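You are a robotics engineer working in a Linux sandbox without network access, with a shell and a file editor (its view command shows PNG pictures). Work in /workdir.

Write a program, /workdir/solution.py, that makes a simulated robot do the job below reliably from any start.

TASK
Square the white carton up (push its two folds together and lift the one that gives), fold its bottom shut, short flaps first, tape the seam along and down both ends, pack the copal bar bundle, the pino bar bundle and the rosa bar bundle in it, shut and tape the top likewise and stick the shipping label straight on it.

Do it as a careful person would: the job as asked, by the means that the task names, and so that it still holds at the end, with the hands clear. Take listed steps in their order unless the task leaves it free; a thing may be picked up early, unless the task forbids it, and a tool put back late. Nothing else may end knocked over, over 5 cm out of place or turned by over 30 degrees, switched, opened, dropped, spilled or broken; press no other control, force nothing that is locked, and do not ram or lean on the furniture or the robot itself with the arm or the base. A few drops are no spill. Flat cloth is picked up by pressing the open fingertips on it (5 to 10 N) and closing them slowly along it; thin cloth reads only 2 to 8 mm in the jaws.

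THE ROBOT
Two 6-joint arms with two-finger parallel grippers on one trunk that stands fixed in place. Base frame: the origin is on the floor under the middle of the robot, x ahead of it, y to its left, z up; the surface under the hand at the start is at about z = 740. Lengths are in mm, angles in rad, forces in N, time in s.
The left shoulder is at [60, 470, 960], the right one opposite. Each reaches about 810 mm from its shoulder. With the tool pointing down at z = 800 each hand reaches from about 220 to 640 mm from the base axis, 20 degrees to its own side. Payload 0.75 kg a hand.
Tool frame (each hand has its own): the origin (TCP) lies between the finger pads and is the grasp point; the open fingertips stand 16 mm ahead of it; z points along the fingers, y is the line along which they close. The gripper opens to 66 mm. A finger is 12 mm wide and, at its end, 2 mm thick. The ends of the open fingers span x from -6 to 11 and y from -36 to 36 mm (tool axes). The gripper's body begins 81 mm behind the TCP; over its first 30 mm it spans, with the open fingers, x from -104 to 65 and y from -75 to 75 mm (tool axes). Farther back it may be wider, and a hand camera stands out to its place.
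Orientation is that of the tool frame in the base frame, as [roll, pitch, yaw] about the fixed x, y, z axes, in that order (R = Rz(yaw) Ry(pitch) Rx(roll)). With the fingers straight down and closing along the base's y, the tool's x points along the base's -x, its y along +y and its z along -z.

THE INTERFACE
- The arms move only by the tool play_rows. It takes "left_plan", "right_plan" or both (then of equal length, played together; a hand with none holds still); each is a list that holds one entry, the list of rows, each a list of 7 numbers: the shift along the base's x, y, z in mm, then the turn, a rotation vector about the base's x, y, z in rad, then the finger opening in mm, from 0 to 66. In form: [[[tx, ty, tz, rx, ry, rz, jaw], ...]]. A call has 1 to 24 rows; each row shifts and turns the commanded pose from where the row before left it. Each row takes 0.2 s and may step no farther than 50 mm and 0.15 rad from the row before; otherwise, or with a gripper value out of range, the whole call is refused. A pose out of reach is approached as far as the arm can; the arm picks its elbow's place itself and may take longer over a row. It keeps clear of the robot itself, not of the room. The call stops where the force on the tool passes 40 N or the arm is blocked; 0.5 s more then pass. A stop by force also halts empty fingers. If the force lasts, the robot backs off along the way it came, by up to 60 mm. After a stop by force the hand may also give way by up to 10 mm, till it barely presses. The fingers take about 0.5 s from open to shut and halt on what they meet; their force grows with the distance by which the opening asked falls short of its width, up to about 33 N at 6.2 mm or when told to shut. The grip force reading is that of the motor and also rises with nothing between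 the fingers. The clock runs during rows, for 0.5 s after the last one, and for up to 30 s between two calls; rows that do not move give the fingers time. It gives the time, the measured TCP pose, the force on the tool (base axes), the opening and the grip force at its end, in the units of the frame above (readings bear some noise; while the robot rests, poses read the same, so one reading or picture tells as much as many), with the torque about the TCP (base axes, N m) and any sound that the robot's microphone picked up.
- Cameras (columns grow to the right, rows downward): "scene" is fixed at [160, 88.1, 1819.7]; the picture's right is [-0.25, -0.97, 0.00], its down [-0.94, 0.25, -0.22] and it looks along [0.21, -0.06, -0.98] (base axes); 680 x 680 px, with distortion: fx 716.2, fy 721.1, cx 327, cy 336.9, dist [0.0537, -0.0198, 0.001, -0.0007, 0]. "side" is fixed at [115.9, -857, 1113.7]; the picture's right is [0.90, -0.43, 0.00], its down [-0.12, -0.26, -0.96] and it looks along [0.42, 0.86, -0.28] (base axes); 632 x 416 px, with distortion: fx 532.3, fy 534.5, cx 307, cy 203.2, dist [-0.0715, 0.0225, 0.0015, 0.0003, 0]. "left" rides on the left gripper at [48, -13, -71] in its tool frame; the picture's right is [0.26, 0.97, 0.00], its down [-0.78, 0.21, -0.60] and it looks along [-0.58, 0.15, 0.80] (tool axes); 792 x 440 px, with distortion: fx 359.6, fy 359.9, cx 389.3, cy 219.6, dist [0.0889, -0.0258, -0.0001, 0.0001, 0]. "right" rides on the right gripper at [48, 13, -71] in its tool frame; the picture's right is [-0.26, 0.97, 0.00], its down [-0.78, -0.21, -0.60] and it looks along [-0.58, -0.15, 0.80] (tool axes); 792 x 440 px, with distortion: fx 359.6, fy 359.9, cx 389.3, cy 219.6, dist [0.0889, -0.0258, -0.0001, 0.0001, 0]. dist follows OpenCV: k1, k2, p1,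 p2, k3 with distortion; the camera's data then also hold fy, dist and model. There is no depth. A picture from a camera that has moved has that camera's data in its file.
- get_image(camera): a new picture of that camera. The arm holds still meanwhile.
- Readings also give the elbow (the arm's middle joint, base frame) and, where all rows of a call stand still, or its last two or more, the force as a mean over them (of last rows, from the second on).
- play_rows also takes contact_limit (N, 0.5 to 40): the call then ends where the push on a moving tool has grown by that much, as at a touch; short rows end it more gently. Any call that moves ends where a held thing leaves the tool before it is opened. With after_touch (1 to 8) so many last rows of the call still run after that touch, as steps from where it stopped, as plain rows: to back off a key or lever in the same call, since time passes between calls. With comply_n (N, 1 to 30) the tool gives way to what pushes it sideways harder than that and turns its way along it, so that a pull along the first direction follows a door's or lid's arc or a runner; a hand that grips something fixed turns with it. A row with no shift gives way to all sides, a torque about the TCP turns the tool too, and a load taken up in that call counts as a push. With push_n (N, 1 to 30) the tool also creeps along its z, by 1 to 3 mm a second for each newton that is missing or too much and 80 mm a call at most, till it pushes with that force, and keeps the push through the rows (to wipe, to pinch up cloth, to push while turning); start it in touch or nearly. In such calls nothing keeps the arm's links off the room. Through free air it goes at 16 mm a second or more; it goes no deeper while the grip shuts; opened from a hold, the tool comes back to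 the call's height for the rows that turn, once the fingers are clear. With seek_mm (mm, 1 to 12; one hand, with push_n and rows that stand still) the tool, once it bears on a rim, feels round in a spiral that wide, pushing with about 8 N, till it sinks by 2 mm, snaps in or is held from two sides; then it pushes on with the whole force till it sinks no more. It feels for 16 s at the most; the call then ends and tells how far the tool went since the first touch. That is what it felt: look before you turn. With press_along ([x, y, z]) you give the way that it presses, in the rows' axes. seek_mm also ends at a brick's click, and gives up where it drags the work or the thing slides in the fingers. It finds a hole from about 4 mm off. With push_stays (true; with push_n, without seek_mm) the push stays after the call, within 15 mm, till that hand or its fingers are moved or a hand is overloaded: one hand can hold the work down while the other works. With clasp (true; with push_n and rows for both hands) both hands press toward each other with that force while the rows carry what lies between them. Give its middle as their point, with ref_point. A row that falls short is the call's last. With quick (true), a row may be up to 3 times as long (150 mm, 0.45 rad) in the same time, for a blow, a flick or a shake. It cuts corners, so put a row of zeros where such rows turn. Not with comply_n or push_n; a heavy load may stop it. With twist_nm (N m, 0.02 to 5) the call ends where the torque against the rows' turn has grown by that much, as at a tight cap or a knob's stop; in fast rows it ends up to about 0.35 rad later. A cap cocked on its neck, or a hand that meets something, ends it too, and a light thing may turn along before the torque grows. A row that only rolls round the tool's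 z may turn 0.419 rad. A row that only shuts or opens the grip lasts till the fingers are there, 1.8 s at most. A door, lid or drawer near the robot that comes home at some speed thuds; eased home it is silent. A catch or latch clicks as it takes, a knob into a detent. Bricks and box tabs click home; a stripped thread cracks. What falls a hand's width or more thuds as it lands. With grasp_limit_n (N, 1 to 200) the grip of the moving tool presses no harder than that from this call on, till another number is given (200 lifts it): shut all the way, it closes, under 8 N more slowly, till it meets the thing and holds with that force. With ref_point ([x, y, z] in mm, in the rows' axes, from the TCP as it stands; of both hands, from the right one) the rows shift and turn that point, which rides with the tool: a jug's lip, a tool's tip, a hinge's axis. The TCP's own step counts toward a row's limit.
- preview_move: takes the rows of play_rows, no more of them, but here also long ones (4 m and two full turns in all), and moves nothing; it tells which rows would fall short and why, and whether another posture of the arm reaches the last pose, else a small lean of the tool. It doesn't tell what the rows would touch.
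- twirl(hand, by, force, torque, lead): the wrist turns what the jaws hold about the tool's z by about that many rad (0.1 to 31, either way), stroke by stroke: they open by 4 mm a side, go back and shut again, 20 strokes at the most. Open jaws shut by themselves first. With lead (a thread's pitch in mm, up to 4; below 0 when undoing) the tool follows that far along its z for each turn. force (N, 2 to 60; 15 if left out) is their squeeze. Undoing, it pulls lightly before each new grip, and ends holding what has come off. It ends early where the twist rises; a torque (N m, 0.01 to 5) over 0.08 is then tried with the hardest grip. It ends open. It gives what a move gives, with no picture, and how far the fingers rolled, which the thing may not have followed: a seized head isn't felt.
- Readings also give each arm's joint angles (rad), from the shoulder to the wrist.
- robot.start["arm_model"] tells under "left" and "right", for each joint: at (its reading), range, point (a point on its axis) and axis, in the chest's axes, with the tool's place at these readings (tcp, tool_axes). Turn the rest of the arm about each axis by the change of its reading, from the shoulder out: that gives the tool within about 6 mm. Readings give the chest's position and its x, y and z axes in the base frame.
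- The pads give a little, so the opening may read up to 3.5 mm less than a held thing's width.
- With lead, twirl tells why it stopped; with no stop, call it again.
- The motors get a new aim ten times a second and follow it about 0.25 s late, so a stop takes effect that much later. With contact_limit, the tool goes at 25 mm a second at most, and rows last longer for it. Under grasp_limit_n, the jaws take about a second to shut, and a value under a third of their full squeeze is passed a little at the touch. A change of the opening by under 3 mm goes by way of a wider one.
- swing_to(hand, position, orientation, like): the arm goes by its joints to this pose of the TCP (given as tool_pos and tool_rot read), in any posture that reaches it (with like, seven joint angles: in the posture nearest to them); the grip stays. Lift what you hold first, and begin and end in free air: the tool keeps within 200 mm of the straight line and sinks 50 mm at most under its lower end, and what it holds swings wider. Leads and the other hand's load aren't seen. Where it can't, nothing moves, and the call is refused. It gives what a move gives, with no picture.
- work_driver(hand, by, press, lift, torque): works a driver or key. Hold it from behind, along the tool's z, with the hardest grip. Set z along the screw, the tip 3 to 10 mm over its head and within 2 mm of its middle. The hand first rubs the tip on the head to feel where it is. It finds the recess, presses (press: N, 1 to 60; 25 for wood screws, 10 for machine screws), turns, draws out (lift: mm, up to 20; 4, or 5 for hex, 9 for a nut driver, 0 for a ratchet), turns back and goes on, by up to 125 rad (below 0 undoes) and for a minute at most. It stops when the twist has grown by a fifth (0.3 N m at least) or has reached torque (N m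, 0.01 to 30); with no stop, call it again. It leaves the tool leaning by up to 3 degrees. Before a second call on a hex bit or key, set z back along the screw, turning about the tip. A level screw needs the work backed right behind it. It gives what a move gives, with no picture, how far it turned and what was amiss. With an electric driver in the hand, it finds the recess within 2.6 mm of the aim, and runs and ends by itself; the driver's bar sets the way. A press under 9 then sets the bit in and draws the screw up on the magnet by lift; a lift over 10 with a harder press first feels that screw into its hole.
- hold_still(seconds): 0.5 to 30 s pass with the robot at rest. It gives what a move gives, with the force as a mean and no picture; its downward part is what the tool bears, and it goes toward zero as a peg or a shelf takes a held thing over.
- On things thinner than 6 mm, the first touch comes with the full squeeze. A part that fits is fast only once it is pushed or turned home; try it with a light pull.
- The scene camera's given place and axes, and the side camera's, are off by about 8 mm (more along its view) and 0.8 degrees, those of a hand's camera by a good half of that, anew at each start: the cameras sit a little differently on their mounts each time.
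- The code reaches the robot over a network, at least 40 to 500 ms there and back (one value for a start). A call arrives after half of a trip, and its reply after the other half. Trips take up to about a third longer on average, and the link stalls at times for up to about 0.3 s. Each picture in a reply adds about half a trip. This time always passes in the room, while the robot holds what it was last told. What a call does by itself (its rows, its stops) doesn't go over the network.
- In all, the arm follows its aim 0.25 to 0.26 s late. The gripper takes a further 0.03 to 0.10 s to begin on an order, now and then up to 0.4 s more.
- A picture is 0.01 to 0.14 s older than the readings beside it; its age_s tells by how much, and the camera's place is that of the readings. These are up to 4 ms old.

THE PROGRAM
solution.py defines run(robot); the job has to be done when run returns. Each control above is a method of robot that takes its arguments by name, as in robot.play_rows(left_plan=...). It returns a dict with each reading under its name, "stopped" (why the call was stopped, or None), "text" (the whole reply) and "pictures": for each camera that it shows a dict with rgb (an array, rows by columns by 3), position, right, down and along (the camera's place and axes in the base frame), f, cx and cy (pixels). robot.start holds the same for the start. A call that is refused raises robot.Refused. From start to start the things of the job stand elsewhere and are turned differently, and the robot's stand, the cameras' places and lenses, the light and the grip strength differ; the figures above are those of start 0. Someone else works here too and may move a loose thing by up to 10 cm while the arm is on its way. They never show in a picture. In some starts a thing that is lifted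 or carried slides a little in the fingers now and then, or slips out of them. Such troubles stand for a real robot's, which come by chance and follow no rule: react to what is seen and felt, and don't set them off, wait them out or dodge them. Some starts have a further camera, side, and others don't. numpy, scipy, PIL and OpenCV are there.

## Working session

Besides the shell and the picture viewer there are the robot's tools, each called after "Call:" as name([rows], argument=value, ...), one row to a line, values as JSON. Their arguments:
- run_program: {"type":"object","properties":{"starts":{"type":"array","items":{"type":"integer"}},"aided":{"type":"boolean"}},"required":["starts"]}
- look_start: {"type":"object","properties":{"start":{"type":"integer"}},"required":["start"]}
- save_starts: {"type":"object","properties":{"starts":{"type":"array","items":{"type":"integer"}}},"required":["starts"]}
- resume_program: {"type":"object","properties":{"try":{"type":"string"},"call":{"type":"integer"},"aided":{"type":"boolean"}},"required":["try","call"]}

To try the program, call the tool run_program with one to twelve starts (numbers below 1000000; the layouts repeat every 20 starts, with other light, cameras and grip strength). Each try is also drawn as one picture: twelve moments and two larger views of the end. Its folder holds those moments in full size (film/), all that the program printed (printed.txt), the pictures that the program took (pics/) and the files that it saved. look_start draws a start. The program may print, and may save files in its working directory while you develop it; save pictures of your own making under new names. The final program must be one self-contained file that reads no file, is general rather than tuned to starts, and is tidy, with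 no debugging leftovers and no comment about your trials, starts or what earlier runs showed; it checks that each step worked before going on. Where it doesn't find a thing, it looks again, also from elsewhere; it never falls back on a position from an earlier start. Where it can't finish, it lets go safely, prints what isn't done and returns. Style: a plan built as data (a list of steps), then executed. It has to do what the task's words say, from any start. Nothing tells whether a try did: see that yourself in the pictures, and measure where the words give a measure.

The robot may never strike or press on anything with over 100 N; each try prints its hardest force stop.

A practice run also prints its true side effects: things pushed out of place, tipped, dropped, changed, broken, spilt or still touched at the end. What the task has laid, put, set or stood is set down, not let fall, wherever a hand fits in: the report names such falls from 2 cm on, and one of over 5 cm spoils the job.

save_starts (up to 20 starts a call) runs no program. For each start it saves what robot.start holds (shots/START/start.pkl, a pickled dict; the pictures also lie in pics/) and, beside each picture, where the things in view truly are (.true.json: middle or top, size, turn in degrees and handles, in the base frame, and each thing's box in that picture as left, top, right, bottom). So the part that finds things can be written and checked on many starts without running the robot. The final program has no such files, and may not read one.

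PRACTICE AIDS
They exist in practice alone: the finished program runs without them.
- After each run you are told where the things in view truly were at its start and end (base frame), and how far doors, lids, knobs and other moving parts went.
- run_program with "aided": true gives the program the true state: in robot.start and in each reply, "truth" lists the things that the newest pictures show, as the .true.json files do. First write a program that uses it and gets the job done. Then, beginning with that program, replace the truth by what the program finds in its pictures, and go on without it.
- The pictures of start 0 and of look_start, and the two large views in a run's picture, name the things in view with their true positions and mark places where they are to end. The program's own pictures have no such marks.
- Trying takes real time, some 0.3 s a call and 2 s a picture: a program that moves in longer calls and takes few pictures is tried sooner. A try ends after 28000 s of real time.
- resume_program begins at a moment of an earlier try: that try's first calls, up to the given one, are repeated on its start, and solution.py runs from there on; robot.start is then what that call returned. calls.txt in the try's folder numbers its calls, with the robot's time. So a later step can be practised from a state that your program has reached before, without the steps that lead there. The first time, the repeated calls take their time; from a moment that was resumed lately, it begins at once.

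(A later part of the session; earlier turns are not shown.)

```bash
cd /workdir/dev; ./f 077 170 | grep -v "^=33\|The carton is packed" | awk '/^see carton.*k(89|90) z(49|5.) o.. f\[9/{next}1'
```

```text
* 077_start80
* 077_start82
=4 make_room #35 64s
see copal #44 [288 89 1] s[7,0] moved[2 5 1] err[2 6 -2 0] BAD
END [351 -184 -49] k90 z50 o87 f[90 92 90 90] low [90 90 90 90] copal[-3 -48 8]/0/0 pino[-6 48 8]/0/0 rosa[-4 -1 8]/-2/0 label[2 -26 100]/0/0
* 077_start86
=15 check_tape #205 428s
see carton #213 [336 -145 -41] k-90 z114 o88 f[89 90 89 90] s[7,7,7] moved[0 3 0] err[1 -1 0 0 -1 -1 -2 -2 0]
!!  check the tape on the bottom: the tape has gaps.
=15 check_tape #275 594s
see carton #283 [337 -145 -41] k-90 z114 o88 f[90 90 89 90] s[7,7,7] moved[1 3 0] err[0 -1 0 0 -1 -1 -2 -2 0]
!!  check the tape on the bottom: the tape has gaps.
=12 take_gun #303 656s [337 -145 -41] k-90 z114 o89 f[90 92 90 90]
see gun #309 [310 -489 18] s[8] moved[0 0 0] err[-1 -3 -1 0]
!!  take the tape gun for the bottom: the gun is not in the hand.
#316 play_rows | l [307 -125 907] F[0 -1 1] w64 | r [345 -478 1022] F[-1 0 -1] w0
!!  take the hands clear: a move was cut short (stopped in row 1 (right hand): the held thing left the tool; the commanded pose is now the measured one).
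=8 return_gun #328 705s [336 -144 -41] k-90 z114 o89 f[90 92 90 90]
see gun #333 [248 -354 13] s[0,5,7] moved[-90 124 -6] err[1 -2 -6 0] BAD
see gun #339 [247 -356 14] s[6,0,6] moved[-1 -2 1] err[0 -4 -7 1] BAD
#341 play_rows | l [250 36 1060] F[-2 1 0] w64 | r [246 -357 770] F[1 0 2] w50
#0 right hand out of reach,approached as far as the arm can row 5 (row 5: the arm would meet the robot's body; short by 6.0 mm and 0.0 rad)
!!  have the tape gun ready for the bottom: a move was cut short (out of reach).
=8 return_gun #353 752s
#355 play_rows | l [252 37 1058] F[0 2 0] w64 | r [63 -491 1012] F[0 -3 2] w66
#0 right hand out of reach,approached as far as the arm can row 6 (row 6: the arm would meet the robot's body; short by 4.0 mm and 0.017 rad)
LOST gun #355 [] (array([247,-352,767]),13,176)
!!  have the tape gun ready for the bottom: a move was cut short (out of reach).
=8 return_gun #366 780s
#368 play_rows | l [250 39 1063] F[-1 2 -1] w64 | r [61 -488 1012] F[0 -1 2] w66
#0 right hand out of reach,approached as far as the arm can row 7 (row 7: the arm would meet the robot's body; short by 6.0 mm and 0.017 rad)
LOST gun #368 [] (array([247,-352,767]),13,176)
!!  have the tape gun ready for the bottom: a move was cut short (out of reach).
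=8 return_gun #379 807s
#381 play_rows | l [252 36 1058] F[-1 2 -1] w64 | r [63 -489 1012] F[-2 -1 0] w66
#0 right hand out of reach,approached as far as the arm can row 7 (row 7: the arm would meet the robot's body; short by 5.0 mm and 0.017 rad)
LOST gun #381 [] (array([247,-352,767]),13,176)
!!  have the tape gun ready for the bottom: a move was cut short (out of reach).
see carton #392 [336 -147 -40] k-90 z114 o89 f[90 90 88 90] s[8] moved[0 0 0] err[0 -2 0 0 0 -1 -2 -2 0]
!! Not done: have the tape gun ready for the bottom
END [336 -144 -41] k-90 z114 o89 f[90 92 90 90] low [1 0 0 0] copal[-322 320 0]/42/0 pino[-200 214 0]/49/0 rosa[-281 250 0]/41/0 label[-102 344 75]/53/0
* 077_start87
=17 turn_over #264 580s [350 -112 -61] k-90 z114 o90 f[90 92 90 90]
see carton #285 [351 -115 -91] k87 z57 o91 f[-1 0 2 9] s[8] moved[1 -4 0] err[-1 2 1 0 1 -2 0 3 -11] BAD
see carton #290 [351 -116 -91] k87 z57 o90 f[-1 0 2 11] s[7,8,8] moved[0 0 0] err[-1 1 1 0 0 -2 0 2 -9] BAD
END [326 -189 -53] k90 z50 o90 f[90 92 90 90] low [90 90 90 90] copal[0 -49 8]/-1/0 pino[-7 48 8]/0/0 rosa[-8 -3 8]/0/0 label[-2 -28 100]/-1/0
* 077_start88
=17 turn_over #259 534s [347 -106 -60] k-90 z114 o89 f[90 92 90 90]
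see carton #280 [349 -102 -90] k88 z53 o92 f[4 0 -1 12] s[7,1,1] moved[3 5 0] err[0 6 0 0 3 3 0 -1 -11] BAD
=23 pack #357 721s [358 -82 -68] k90 z50 o89 f[-48 0 -45 10]
see rosa #362 [414 233 46] s[6,3] moved[-6 -6 0] err[-5 -6 -1 0] BAD
END [353 -142 -48] k90 z50 o89 f[90 92 90 90] low [90 90 90 90] copal[2 -48 8]/0/0 pino[-3 48 8]/0/0 rosa[5 0 8]/-1/0 label[-7 -30 100]/0/0
* 077_start89
=12 take_gun #192 327s [341 -147 -41] k-90 z114 o88 f[90 92 90 90]
#202 play_rows | l [312 -126 908] F[-2 4 6] w54 | r [407 -592 932] F[-1 0 1] w0
!!  take the tape gun for the bottom: a move was cut short (stopped in row 14 (right hand): the held thing left the tool; the commanded pose is now the measured one).
=14 return_gun #281 514s [339 -145 -41] k-90 z114 o87 f[90 92 90 90]
heard #283 {'thud': 1}
#284 play_rows | l [359 5 1001] F[0 1 0] w0 | r [411 -587 1019] F[-3 1 -2] w0
!!  lay the tape gun back after the bottom: a move was cut short (stopped in row 1 (right hand): the held thing left the tool; the commanded pose is now the measured one)
=15 check_tape #319 593s
see carton #327 [338 -145 -41] k-90 z114 o87 f[89 90 90 90] s[8] moved[0 0 0] err[0 0 0 0 0 -1 -2 1 0]
!!  check the tape on the bottom: the tape has gaps.
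=13 tape_seam #359 673s [339 -145 -41] k-90 z114 o87 f[90 92 90 90]
heard #360 {'thud': 1}
#360 play_rows | l [308 -126 907] F[-1 2 0] w54 | r [420 -555 1047] F[0 0 0] w0
!!  tape the bottom: a move was cut short (stopped in row 12 (right hand): the held thing left the tool; the commanded pose is now the measured one).
END [339 -166 -49] k90 z50 o87 f[90 92 90 90] low [90 90 90 90] copal[-3 -48 8]/0/0 pino[-1 47 8]/0/0 rosa[-2 -2 8]/0/0 label[-2 -31 100]/1/0
* 077_start90
=6 square_up #77 137s [374 -115 -83]
see carton #83 [375 -116 -83] s[9,9] moved[0 0 0] err[1 0 3 0]
!!  square the carton: the fold does not give.
=6 square_up #105 179s
heard #127 {'thud': 1}
see carton #136 [347 -21 -88] k0 z71 o37 f[0 0 0 0] s[2,2,2,2,2] moved[-29 86 -5] err[1 1 2 0 -1 -1 0 0 0]
!!  square the carton: the carton is not square.
END [336 -187 -52] k90 z50 o87 f[90 92 90 90] low [90 90 90 90] copal[-2 -48 8]/0/0 pino[-4 47 8]/0/0 rosa[2 -1 8]/0/0 label[-5 -28 100]/1/0
* 077_start91
=3 make_room #62 118s
see pino #70 [351 -6 -1] s[8] moved[2 0 0] err[1 1 -1 -1]
!!  lay the pino bundle aside: the pino bundle is not in the hand.
END [354 -143 -44] k90 z50 o87 f[90 92 90 90] low [90 90 90 90] copal[-7 -47 8]/0/0 pino[-1 48 8]/0/0 rosa[2 -1 8]/0/0 label[-4 -27 100]/0/0
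* 077_start92
=17 turn_over #293 551s [350 -108 -59] k-90 z114 o87 f[90 92 90 90]
see carton #314 [354 -104 -88] k88 z52 o86 f[2 0 -2 6] s[8] moved[1 3 0] err[-1 5 -3 0 -1 2 0 -2 -10] BAD
see carton #558 [371 -204 -58] k89 z50 o87 f[89 90 91 90] s[7,7,7] moved[0 1 0] err[1 1 0 0 0 -1 -1 0 0]
END [370 -205 -58] k90 z50 o87 f[90 91 90 90] low [90 90 90 90] copal[-31 -39 8]/9/0 pino[-50 55 8]/9/0 rosa[-39 7 8]/9/0 label[-3 -25 100]/2/0
* 077_start93
=5 bring #89 152s [448 -222 -84]
see carton #117 [371 -135 -67] s[9,9] moved[-1 -1 0] err[0 0 1 0]
!!  place the flat carton: the carton does not stay where it is put.
END [352 -164 -47] k90 z50 o90 f[90 92 90 90] low [90 90 90 90] copal[-2 -47 8]/1/0 pino[-2 48 8]/-0/0 rosa[1 1 8]/1/0 label[0 -28 100]/1/0
* 077_start94
=2 make_room #35 50s [421 -192 -127]
see rosa #43 [387 179 -52] s[8] moved[-1 1 0] err[1 -1 0 0]
!!  lay the rosa bundle aside: the rosa bundle is not in the hand.
=13 tape_seam #262 412s [343 -149 -44] k-90 z114 o90 f[89 92 90 90]
#263 play_rows | l [316 -127 909] F[-2 4 5] w54 | r [402 -490 1047] F[2 0 1] w0
!!  tape the bottom: a move was cut short (stopped in row 12 (right hand): the held thing left the tool; the commanded pose is now the measured one).
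=17 turn_over #376 639s [353 -109 -59] k-90 z114 o87 f[90 92 90 90]
see carton #397 [356 -111 -89] k88 z53 o90 f[1 0 -13 7] s[7,7,7] moved[3 -1 0] err[-1 1 -1 0 2 0 0 -12 -8] BAD
see carton #402 [356 -112 -89] k88 z54 o90 f[3 0 -16 6] s[7,7,7] moved[-1 -1 0] err[-1 0 1 0 3 2 0 -15 -9] BAD
END [340 -146 -49] k90 z50 o87 f[90 92 90 90] low [90 90 90 90] copal[5 -47 8]/0/0 pino[-3 48 8]/-1/0 rosa[2 -1 8]/-1/0 label[2 -31 100]/-1/0
* 077_start95
=12 take_gun #195 346s [365 -147 -42] k-90 z114 o87 f[90 92 90 90]
#206 play_rows | l [335 -129 911] F[-1 3 5] w54 | r [535 -529 953] F[1 0 2] w0
!!  take the tape gun for the bottom: a move was cut short (stopped in row 15 (right hand): the held thing left the tool; the commanded pose is now the measured one).
=8 return_gun #217 387s [363 -149 -42] k-90 z114 o87 f[53 92 53 89]
#229 play_rows | l [272 31 1059] F[0 0 1] w64 | r [456 -588 882] F[0 1 1] w0
!!  have the tape gun ready for the bottom: a move was cut short (stopped in row 24 (right hand): the held thing left the tool; the commanded pose is now the measured one
=23 pack #455 847s [372 -59 -60] k90 z50 o87 f[-46 1 -48 3]
#467 play_rows | l [354 248 873] F[0 -1 2] w0 | r [321 -502 1043] F[-1 -1 0] w66
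!!  pack the rosa bundle: a move was cut short (stopped in row 8 (left hand): the held thing left the tool; the commanded pose is now the measured one).
END [358 -151 -50] k90 z50 o87 f[90 92 90 90] low [90 90 90 90] copal[5 -48 8]/0/0 pino[3 48 8]/0/0 rosa[0 0 8]/-1/0 label[2 -29 100]/-1/0
```

```bash
cd /workdir/dev; ls; ls src; wc -l src/*; ls /workdir/runs | tail -15
```

```text
__pycache__
bd.py
cam.py
cl.py
dry.py
e61.py
e65.py
e75.py
ed.py
f
fl.py
gb.py
gl.py
harness.py
lay.py
layouts.pkl
lb.py
lib.py
lo.py
mc.py
mk.py
mm.py
old
p1.py
pen.py
pl.py
pt.py
rs.py
rv.py
show.py
sq.py
src
surveys
sv.py
t.py
t1.py
t2.py
t3.py
tc.py
tg.py
tl.py
tw.py
tx.py
ty.py
up.py
vw.py
00_head.py
05_shapes.py
10_arm.py
20_cam.py
30_rig.py
35_room.py
40_things.py
45_sight.py
50_start.py
55_bundles.py
60_carton.py
65_flaps.py
70_plan.py
   114 src/00_head.py
    63 src/05_shapes.py
    97 src/10_arm.py
   159 src/20_cam.py
   216 src/30_rig.py
   206 src/35_room.py
   282 src/40_things.py
   230 src/45_sight.py
    82 src/50_start.py
   132 src/55_bundles.py
   191 src/60_carton.py
   337 src/65_flaps.py
   150 src/70_plan.py
  2259 total
02:50 WHOLE PROGRAM written in dev/src (50_start,55_bundles,60_carton,65_flaps,70_plan). mk.py [final|dev] [help] [tries=N] [stop=I] [RUN_start:step]; sv.py -> surveys/NN.pkl; dry.py [layouts] kinematic dry run (export OMP_NUM_THREADS=1).
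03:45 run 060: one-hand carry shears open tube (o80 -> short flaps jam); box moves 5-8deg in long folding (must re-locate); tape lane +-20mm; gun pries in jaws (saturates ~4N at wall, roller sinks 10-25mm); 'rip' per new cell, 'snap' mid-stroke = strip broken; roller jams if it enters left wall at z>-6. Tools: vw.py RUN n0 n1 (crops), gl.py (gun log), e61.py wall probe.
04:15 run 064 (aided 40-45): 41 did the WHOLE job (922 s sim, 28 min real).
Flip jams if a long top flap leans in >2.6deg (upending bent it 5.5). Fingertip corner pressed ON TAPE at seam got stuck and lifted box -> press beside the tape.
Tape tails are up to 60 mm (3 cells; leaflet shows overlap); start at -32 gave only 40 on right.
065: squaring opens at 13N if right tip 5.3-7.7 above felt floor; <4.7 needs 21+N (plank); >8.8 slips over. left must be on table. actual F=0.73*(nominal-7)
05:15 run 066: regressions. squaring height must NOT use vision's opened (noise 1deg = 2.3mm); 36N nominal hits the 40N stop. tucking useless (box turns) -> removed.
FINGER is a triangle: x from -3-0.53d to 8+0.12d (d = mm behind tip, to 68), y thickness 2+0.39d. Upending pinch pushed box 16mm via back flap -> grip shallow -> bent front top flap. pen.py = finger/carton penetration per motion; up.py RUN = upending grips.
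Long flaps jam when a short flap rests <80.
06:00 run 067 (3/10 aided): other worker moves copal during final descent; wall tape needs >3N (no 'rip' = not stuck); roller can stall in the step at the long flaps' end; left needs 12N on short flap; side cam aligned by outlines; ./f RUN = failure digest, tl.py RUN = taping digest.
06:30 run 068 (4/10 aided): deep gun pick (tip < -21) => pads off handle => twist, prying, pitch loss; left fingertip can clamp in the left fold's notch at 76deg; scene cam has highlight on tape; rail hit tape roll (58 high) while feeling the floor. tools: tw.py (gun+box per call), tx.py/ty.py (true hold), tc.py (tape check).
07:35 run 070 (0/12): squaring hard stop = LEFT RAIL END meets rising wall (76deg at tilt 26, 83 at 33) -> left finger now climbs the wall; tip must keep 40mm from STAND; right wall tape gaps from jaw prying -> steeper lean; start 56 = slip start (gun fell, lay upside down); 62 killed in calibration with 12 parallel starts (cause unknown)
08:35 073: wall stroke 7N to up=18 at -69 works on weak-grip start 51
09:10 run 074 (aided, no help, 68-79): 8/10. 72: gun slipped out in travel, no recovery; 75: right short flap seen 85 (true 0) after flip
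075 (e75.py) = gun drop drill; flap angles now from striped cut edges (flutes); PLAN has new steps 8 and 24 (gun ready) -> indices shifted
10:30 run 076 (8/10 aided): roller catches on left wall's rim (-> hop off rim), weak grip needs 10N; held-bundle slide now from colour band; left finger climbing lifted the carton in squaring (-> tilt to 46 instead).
076_start84
076_start85
076_start86
077_start80
077_start82
077_start86
077_start87
077_start88
077_start89
077_start90
077_start91
077_start92
077_start93
077_start94
077_start95
```

```bash
cd /workdir/runs/077_start80; ls; cat printed.txt | tail -20; tail -5 calls.txt; cat out.txt | tail
```

```text
calls.txt
film
film.png
log.pkl
marks.pkl
out.txt
pics
printed.txt
solution.py
views.pkl
28 47.8 s get_image
29 51.3 s play_rows
30 52.4 s hold_still
31 52.5 s get_image
32 52.7 s get_image
=0 calibrate #0 0s [482 -105 -108]
```

```bash
cd /workdir/dev; cat src/00_head.py src/05_shapes.py src/10_arm.py src/20_cam.py
```

```text
"""Erect, pack, seal and label a folding carton with two arms.

Lengths are in mm and poses are (position, rotation matrix) in the base frame.
The job is the list of steps PLAN at the end of the file; run() executes it.
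"""
import collections
import copy
import functools
import itertools

import cv2
import numpy as np
from scipy import ndimage
from scipy.spatial.transform import Rotation

X, Y, Z = np.eye(3)
TABLE = 740.0


class Trouble(Exception):
    """A step did not have its effect."""


# ---------------------------------------------------------------- geometry

def vec(*a):
    return np.array(a[0] if len(a) == 1 else a, float)


def norm(v):
    return np.sqrt(np.einsum("...i,...i", v, v))


def largest(v):
    return functools.reduce(np.maximum, v.T).T


def unit(v):
    return vec(v) / norm(v)[..., None]


def sin(deg):
    return np.sin(np.radians(deg))


def cos(deg):
    return np.cos(np.radians(deg))


def heading(deg):
    return vec(cos(deg), sin(deg), 0)


def yaw_of(v):
    return float(np.degrees(np.arctan2(v[1], v[0])))


def wrap(deg, period=360):
    return (deg + period / 2) % period - period / 2


def spin(rotvec):
    return cv2.Rodrigues(vec(rotvec))[0]


def rotvec(R):
    return Rotation.from_matrix(R).as_rotvec()


def turn(axis, deg):
    return spin(unit(axis) * np.radians(deg))


def frame(z, x):
    """The rotation with this z axis whose x axis lies nearest to x."""
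    z = unit(z)
    x = unit(vec(x) - z * (z @ x))
    return np.stack([x, np.cross(z, x), z], 1)


def level(yaw):
    return about_z(np.radians(yaw))


def leaning(toward, tilt, x):
    """A tool that points down, tilted toward a level direction."""
    return frame(toward * sin(tilt) - Z * cos(tilt), x)


def fractions(count):
    return np.arange(1, count + 1) / count


def stride(a, b):
    """How far two poses lie apart, with a turn counted by the way that the wrist goes."""
    return max(norm(b[0] - a[0]), 220 * norm(rotvec(b[1] @ a[1].T)))


def changed(thing, **values):
    thing = copy.copy(thing)
    vars(thing).update(values)
    return thing


def about_y(a):
    c, s, o = np.cos(a), np.sin(a), 0 * a
    return vec([c, o, -s], [o, o + 1, o], [s, o, c]).T


def about_z(a):
    c, s, o = np.cos(a), np.sin(a), 0 * a
    return vec([c, s, o], [-s, c, o], [o, o, o + 1]).T


class Block:
    """A cuboid: its middle, its half sizes, the colours that it shows and its axes."""

    def __init__(self, p, half, paints="", R=np.eye(3)):
        self.p, self.half, self.paints, self.R = vec(p), vec(half), paints, R

    def moved(self, p, R):
        return type(self)(p + R @ self.p, self.half, self.paints, R @ self.R)

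    def excess(self, local):
        return np.abs(local) - self.half

    def distance(self, points):
        d = self.excess((points - self.p) @ self.R)
        return norm(np.maximum(d, 0)) + np.minimum(largest(d), 0)

    def points(self, step=1000):
        """A grid of points that fills the block; at the least, its corners."""
        lines = [np.linspace(-h, h, int(2 * h / step) + 2) if h > 2 else 0 for h in self.half]
        return self.p + np.stack(np.meshgrid(*lines), -1).reshape(-1, 3) @ self.R.T

    def depth(self, eye, rays):
        """How far each ray from the eye goes till it meets the block."""
        start, rays = (eye - self.p) @ self.R, rays @ self.R + 1e-9
        a, b = (-self.half - start) / rays, (self.half - start) / rays
        near, far = largest(np.minimum(a, b)), -largest(-np.maximum(a, b))
        return np.where((near < far) & (near > 0), near, np.inf)

    def outline(self, eye, step=9):
        """Points on the outline, each with its direction; all in the block's own axes."""
        found = []
        for i, j, k in (0, 1, 2), (1, 2, 0), (2, 0, 1):
            for a, b in itertools.product((1, -1), repeat=2):
                if (a * eye[j] > self.half[j]) != (b * eye[k] > self.half[k]):
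                    for t in spaced(self.half[i], step):
                        row = [0] * 6
                        row[i], row[j], row[k], row[3 + i] = t, a * self.half[j], b * self.half[k], 1
                        found.append(row)
        return found


class Drum(Block):
    """A cylinder about its z axis."""

    def excess(self, local):
        return np.stack([norm(local[..., :2]), np.abs(local[..., 2])], -1) - self.half[1:]

    def outline(self, eye, step=7):
        found, (radius, half) = [], self.half[1:]
        for side in 1, -1:
            for out in map(heading, spaced(180, np.degrees(step / radius))):
                if (out @ eye > radius) != (side * eye[2] > half):
                    found.append([*(out * radius + Z * side * half), -out[1], out[0], 0])
            out = heading(yaw_of(eye) + side * np.degrees(np.arccos(min(radius / norm(eye[:2]), 1))))
            if norm(eye[:2]) > radius:
                found += [[*(out * radius + Z * t), *Z] for t in spaced(half, step)]
        return found


def spaced(half, step):
    return np.linspace(-half, half, int(2 * half / step) + 2)[1:-1]


# ---------------------------------------------------------------- arms

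UPPER_ARM = vec(59.55, 0, 300)
FOREARM = 300.0
HAND = 199.8
TIP = 16.0
REACH = 598.0
JOINT_MIN = vec(-3.0, -1.7, 0.06, -3.0, 0.12, -3.02)
JOINT_MAX = vec(3.0, 1.19, 3.05, 3.0, 2.16, 3.02)
FRICTION = vec(3, 5, 5, 6, 4.5, 7) / 1000             # rad by which a joint stops short
LOAD_FRICTION = vec(0, 2.3, 1.2, 0, 0, 0) / 1000      # and more, per N m that it carries
COMPLIANCE = vec(5, 3.9, 1.7, 11, 4.5, 15) / 1000     # rad by which a joint yields per N m


class Arm:
    """Kinematics of one arm, with the joint offsets found by calibration."""

    def __init__(self, name, side):
        self.name = name
        self.side = side
        self.shoulder = vec(60, 470 * side, 960)
        self.offsets = np.zeros(6)   # true joint angles minus their readings
        self.read = None             # joint readings
        self.aim = None              # pose that the robot is being told
        self.goal = None             # true pose that the hand is meant to have
        self.lead = np.zeros(6)      # way in which each joint last moved
        self.jaw = 66.0
        self.push = np.zeros(3)      # force that the fingertips are meant to exert
        self.carried = 0.0, Z        # weight in the hand and its place in the tool frame

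    def chain(self, q):
        """A point and the direction of each joint axis, and the tool pose."""
        s = -self.side
        upper = about_z(s * q[0]) @ about_y(q[1])
        elbow = self.shoulder + upper @ UPPER_ARM
        fore = upper @ about_y(q[2]) @ about_z(s * q[3])
        wrist = elbow + FOREARM * fore[:, 2]
        R = fore @ about_y(q[4]) @ about_z(s * q[5])
        points = vec(self.shoulder, self.shoulder, elbow, wrist, wrist, wrist)
        axes = vec(s * Z, upper[:, 1], upper[:, 1], s * fore[:, 2], fore[:, 1], s * R[:, 2])
        return points, axes, (wrist + HAND * R[:, 2], R)

    def fk(self, q):
        return self.chain(q)[2]

    def ik(self, p, R):
        """The joint angles for a pose, or for each of a stack of poses."""
        s = -self.side
        w = p - HAND * R[..., 2] - self.shoulder
        upper, d = norm(UPPER_ARM), np.clip(norm(w), 50, 605)
        pan, dip = np.arctan2(w[..., 1], w[..., 0]), np.arctan2(norm(w[..., :2]), w[..., 2])
        lift = dip - np.arccos((upper**2 + d**2 - FOREARM**2) / (2 * upper * d))
        lift -= np.arctan2(UPPER_ARM[0], UPPER_ARM[2])
        fore = dip + np.arccos((FOREARM**2 + d**2 - upper**2) / (2 * FOREARM * d))
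        M = (about_y(-fore) @ about_z(-pan) @ R).T
        return vec(s * pan, lift, fore - lift, s * np.arctan2(M[2, 1], M[2, 0]),
                   np.arccos(np.clip(M[2, 2], -1, 1)), s * np.arctan2(M[1, 2], -M[0, 2])).T

    def slack(self, p, R):
        """How far a pose lies inside the arm's range, roughly in mm."""
        q = self.ik(p, R) - self.offsets
        stretch = norm(p - HAND * R[..., 2] - self.shoulder)
        return np.minimum(REACH - stretch, 300 * np.minimum(q - JOINT_MIN, JOINT_MAX - q).min(-1))

    def load(self, q, push):
        """Torque on each joint from the weights and from a push of the fingertips."""
        points, axes, (p, R) = self.chain(q)
        shoulder, elbow, wrist = points[1:4]
        forces = ((2, -7.8 * Z, 0.3 * shoulder + 0.7 * elbow), (3, -7.4 * Z, 0.35 * elbow + 0.65 * wrist),
                  (6, -7.3 * Z, wrist + R @ vec(-10, 0, 95)), (6, -push, p + TIP * R[:, 2]),
                  (6, -self.carried[0] * Z, p + R @ self.carried[1]))
        return sum((np.cross(at - points, force) * axes).sum(1) * (np.arange(6) < joints)
                   for joints, force, at in forces) / 1000

    @property
    def pose(self):
        return self.fk(self.read + self.offsets)

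    @property
    def tip(self):
        p, R = self.pose
        return p + TIP * R[:, 2]

    def toward(self, point):
        """The level direction from the shoulder to a point."""
        return heading(yaw_of(point - self.shoulder))

    def aim_for(self, p, R, push):
        """Take on a new goal; give the aim that makes up for the joints' friction and give."""
        q = self.ik(p, R)
        self.lead = np.clip(self.lead + (q - self.ik(*self.goal)) / 0.0015, -1, 1)
        self.goal, self.push = (p, R), push
        load = self.load(q, push)
        friction = FRICTION + LOAD_FRICTION * np.abs(load)
        return self.fk(q - self.offsets + friction * self.lead - COMPLIANCE * load)


# ---------------------------------------------------------------- cameras

PAINTS = {   # red, green over red and blue over red, where white card is (1, 1, 1)
    "card": (0.8, 1, 1), "bench": (0.52, 0.81, 0.65), "wrap": (0.68, 0.915, 0.85),
    "copal": (0.78, 1.08, 1.13), "pino": (0.8, 0.95, 1.035), "rosa": (0.83, 0.9, 0.945),
    "slate": (0.3, 1.07, 1.17), "black": (0.2, 1, 1.02), "red": (0.6, 0.4, 0.36),
    "tape": (0.55, 0.65, 0.33), "green": (0.5, 1.35, 1.15), "blue": (0.55, 1.2, 1.55),
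    "floor": (0.24, 0.89, 0.74)}


class View:
    """A picture, the place from which it was taken and how the arms then stood."""

    def __init__(self, name, picture, arms, origin):
        self.name = name
        self.arm = next((arm for arm in arms if arm.name == name), None)
        self.postures = {arm: (arm.read, arm.width) for arm in arms}
        self.rgb = np.ascontiguousarray(picture["rgb"], np.uint8)
        self.K = vec([picture["f"], 0, picture["cx"]],
                     [0, picture.get("fy", picture["f"]), picture["cy"]], [0, 0, 1])
        self.dist = vec(picture.get("dist", [0] * 5))
        self.p = origin + picture["position"]
        self.R = frame(picture["along"], picture["right"])
        self.mount = self.p, self.R
        if self.arm:
            self.read = self.arm.read
            p, R = self.arm.fk(self.read)
            self.mount = R.T @ (self.p - p), R.T @ self.R

    def correct(self, error):
        """Apply the camera's mounting error and its arm's joint offsets."""
        self.p, self.R = self.mount[0] + error[:3], spin(error[3:]) @ self.mount[1]
        if self.arm:
            p, R = self.arm.fk(self.read + self.arm.offsets)
            self.p, self.R = p + R @ self.p, R @ self.R
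        return self

    def bearings(self, pixels):
        n = cv2.undistortPoints(vec(pixels).reshape(-1, 1, 2), self.K, self.dist)[:, 0]
        return unit(np.c_[n, np.ones(len(n))])

    def project(self, points):
        c = (points - self.p) @ self.R
        depth = np.maximum(c[..., 2], 1e-3)
        x, y = c[..., 0] / depth, c[..., 1] / depth
        k1, k2, p1, p2, k3 = self.dist
        r2 = np.minimum(x * x + y * y, 2.5)
        s = 1 + r2 * (k1 + r2 * (k2 + r2 * k3)) + 2 * np.clip(p1 * y + p2 * x, -0.1, 0.1)
        return np.stack([x * s + p2 * r2, y * s + p1 * r2], -1) * self.K.diagonal()[:2] + self.K[:2, 2]

    def develop(self, white):
        """Name the colour of each pixel."""
        self.image = cv2.GaussianBlur(np.minimum(self.rgb / white, 255 / white.max()), (0, 0), 0.8) + 0.01
        shade = np.dstack([0.13 * np.log(self.image[..., 0]), self.image[..., 1:] / self.image[..., :1]])
        self.paints = np.argmin([norm(shade - (0.13 * np.log(r), g, b)) for r, g, b in PAINTS.values()], 0)
        return self

    def arm_depth(self):
        """How far off an arm is in the way, for each square of 8 pixels."""
        rows, columns = np.mgrid[4:self.rgb.shape[0] + 4:8, 4:self.rgb.shape[1] + 4:8]
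        rays = self.bearings(np.dstack([columns, rows])) @ self.R.T
        body = np.concatenate([whole_arm(arm, *posture) for arm, posture in self.postures.items()])
        offset, radius = body[:, :3] - self.p, body[:, 3] + 0.012 * norm(body[:, :3] - self.p)
        along = rays @ offset.T
        hit = (along > 0) & (norm(offset) > radius + 8) & (norm(offset) ** 2 - along**2 < radius**2)
        return np.where(hit, along, np.inf).min(1).reshape(rows.shape)

    def pixels(self, points):
        return np.clip(self.project(points), 0, vec(self.rgb.shape[1::-1]) - 1).T[::-1]

    def colours(self, points):
        pixels = self.pixels(points)
        return vec([ndimage.map_coordinates(self.image[..., k], pixels, order=1) for k in range(3)]).T

    def painted(self, points, paints):
        """Whether the picture shows each point in one of the named colours."""
        row, column = np.rint(self.pixels(points)).astype(int)
        return np.isin(list(PAINTS), paints.split())[self.paints[row, column]].T

    def shows(self, points, screens=()):
        """Whether each point is in the picture, with neither the robot nor a screen before it."""
        row, column = self.pixels(points).astype(int)
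        height, width, _ = self.rgb.shape
        depth, rays = norm(points - self.p), unit(points - self.p)
        seen = ((row > 3) & (row < height - 4) & (column > 3) & (column < width - 4)).T
        seen &= (rays @ self.R[:, 2] > 0.5) & (self.arm_depth[row // 8, column // 8].T > depth)
        for block in (STAND, *screens):
            seen[seen] = block.depth(self.p, rays[seen]) > depth[seen]
        return seen


def features(view):
    grey = cv2.cvtColor(view.rgb, cv2.COLOR_RGB2GRAY)
    grey = cv2.resize(grey, None, fx=2, fy=2, interpolation=cv2.INTER_CUBIC)
    keys, looks = cv2.SIFT_create(1500, contrastThreshold=0.015).detectAndCompute(grey, None)
    if len(keys) < 20:
        return None
    pixels = vec([k.pt for k in keys]) / 2 - 0.375
    return view.bearings(pixels), np.sqrt(looks / looks.sum(1, keepdims=True))


def shared_rays(a, b):
    """Bearings of the features that two pictures have in common."""
    score = a[1] @ b[1].T
    best = score.argmax(1)
    second, first = np.partition(score, -2, axis=1)[:, -2:].T
    keep = (1 - first < 0.56 * (1 - second)) & (score.argmax(0)[best] == np.arange(len(best)))
    ra, rb = a[0][keep], b[0][best[keep]]
    if len(ra) < 15:
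        return None
    _, agree = cv2.findEssentialMat(ra[:, :2] / ra[:, 2:], rb[:, :2] / rb[:, 2:], np.eye(3),
                                    cv2.RANSAC, 0.99, 1 / 400)
    if agree is None or np.count_nonzero(agree) < 14:
        return None
    pick = np.flatnonzero(agree)
    pick = pick[::len(pick) // 60 + 1]
    return ra[pick], rb[pick]


def fit_errors(views, arms):
    """Find the joint offsets and camera errors that make the rays of all views meet.

    Sets the arms' offsets; gives the errors by camera and the median miss in rad.
    """
    found = [features(v) for v in views]
    pairs = [(i, j, shared_rays(found[i], found[j]))
             for i, j in itertools.combinations(range(len(views)), 2) if found[i] and found[j]]
    pairs = [(np.full(len(r[0]), i), np.full(len(r[0]), j), *r) for i, j, r in pairs if r]
    if len(pairs) < len(views):
        raise Trouble("the pictures have too little in common")
    i, j, ra, rb = (np.concatenate(column) for column in zip(*pairs))
    names = sorted({v.name for v in views})
    joint_spread = vec(20, 5, 5, 40, 40, 40) / 1000

    def errors(x):
        for arm, z in zip(arms, x.reshape(-1, 6)):
            arm.offsets = z * joint_spread
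        on_hand = [arm.name for arm in arms]
        return {n: z * np.repeat([3, 0.006] if n in on_hand else [10, 0.012], 3)
                for n, z in zip(names, x.reshape(-1, 6)[len(arms):])}

    def misses(x):
        e = errors(x)
        p = vec([v.correct(e[v.name]).p for v in views])
        R = vec([v.R for v in views])
        a, b = np.einsum("nij,nj->ni", R[i], ra), np.einsum("nij,nj->ni", R[j], rb)
        na, nb = np.cross(p[j] - p[i], a), np.cross(p[j] - p[i], b)
        return (na * b).sum(1) / np.hypot(norm(na), norm(nb))

    x = np.zeros(6 * (len(arms) + len(names)))
    for scale in (0.06, 0.02, 0.008, 0.003, 0.0015, 0.001, 0.001, 0.001):
        r = misses(x)
        J = np.stack([(misses(x + 1e-4 * e) - r) / 1e-4 for e in np.eye(len(x))], 1)
        w = 0.1 / (scale**2 + r**2)
        x -= np.linalg.solve(J.T @ (J * w[:, None]) + np.eye(len(x)), J.T @ (r * w) + x)
    return errors(x), float(np.median(np.abs(misses(x))))
```

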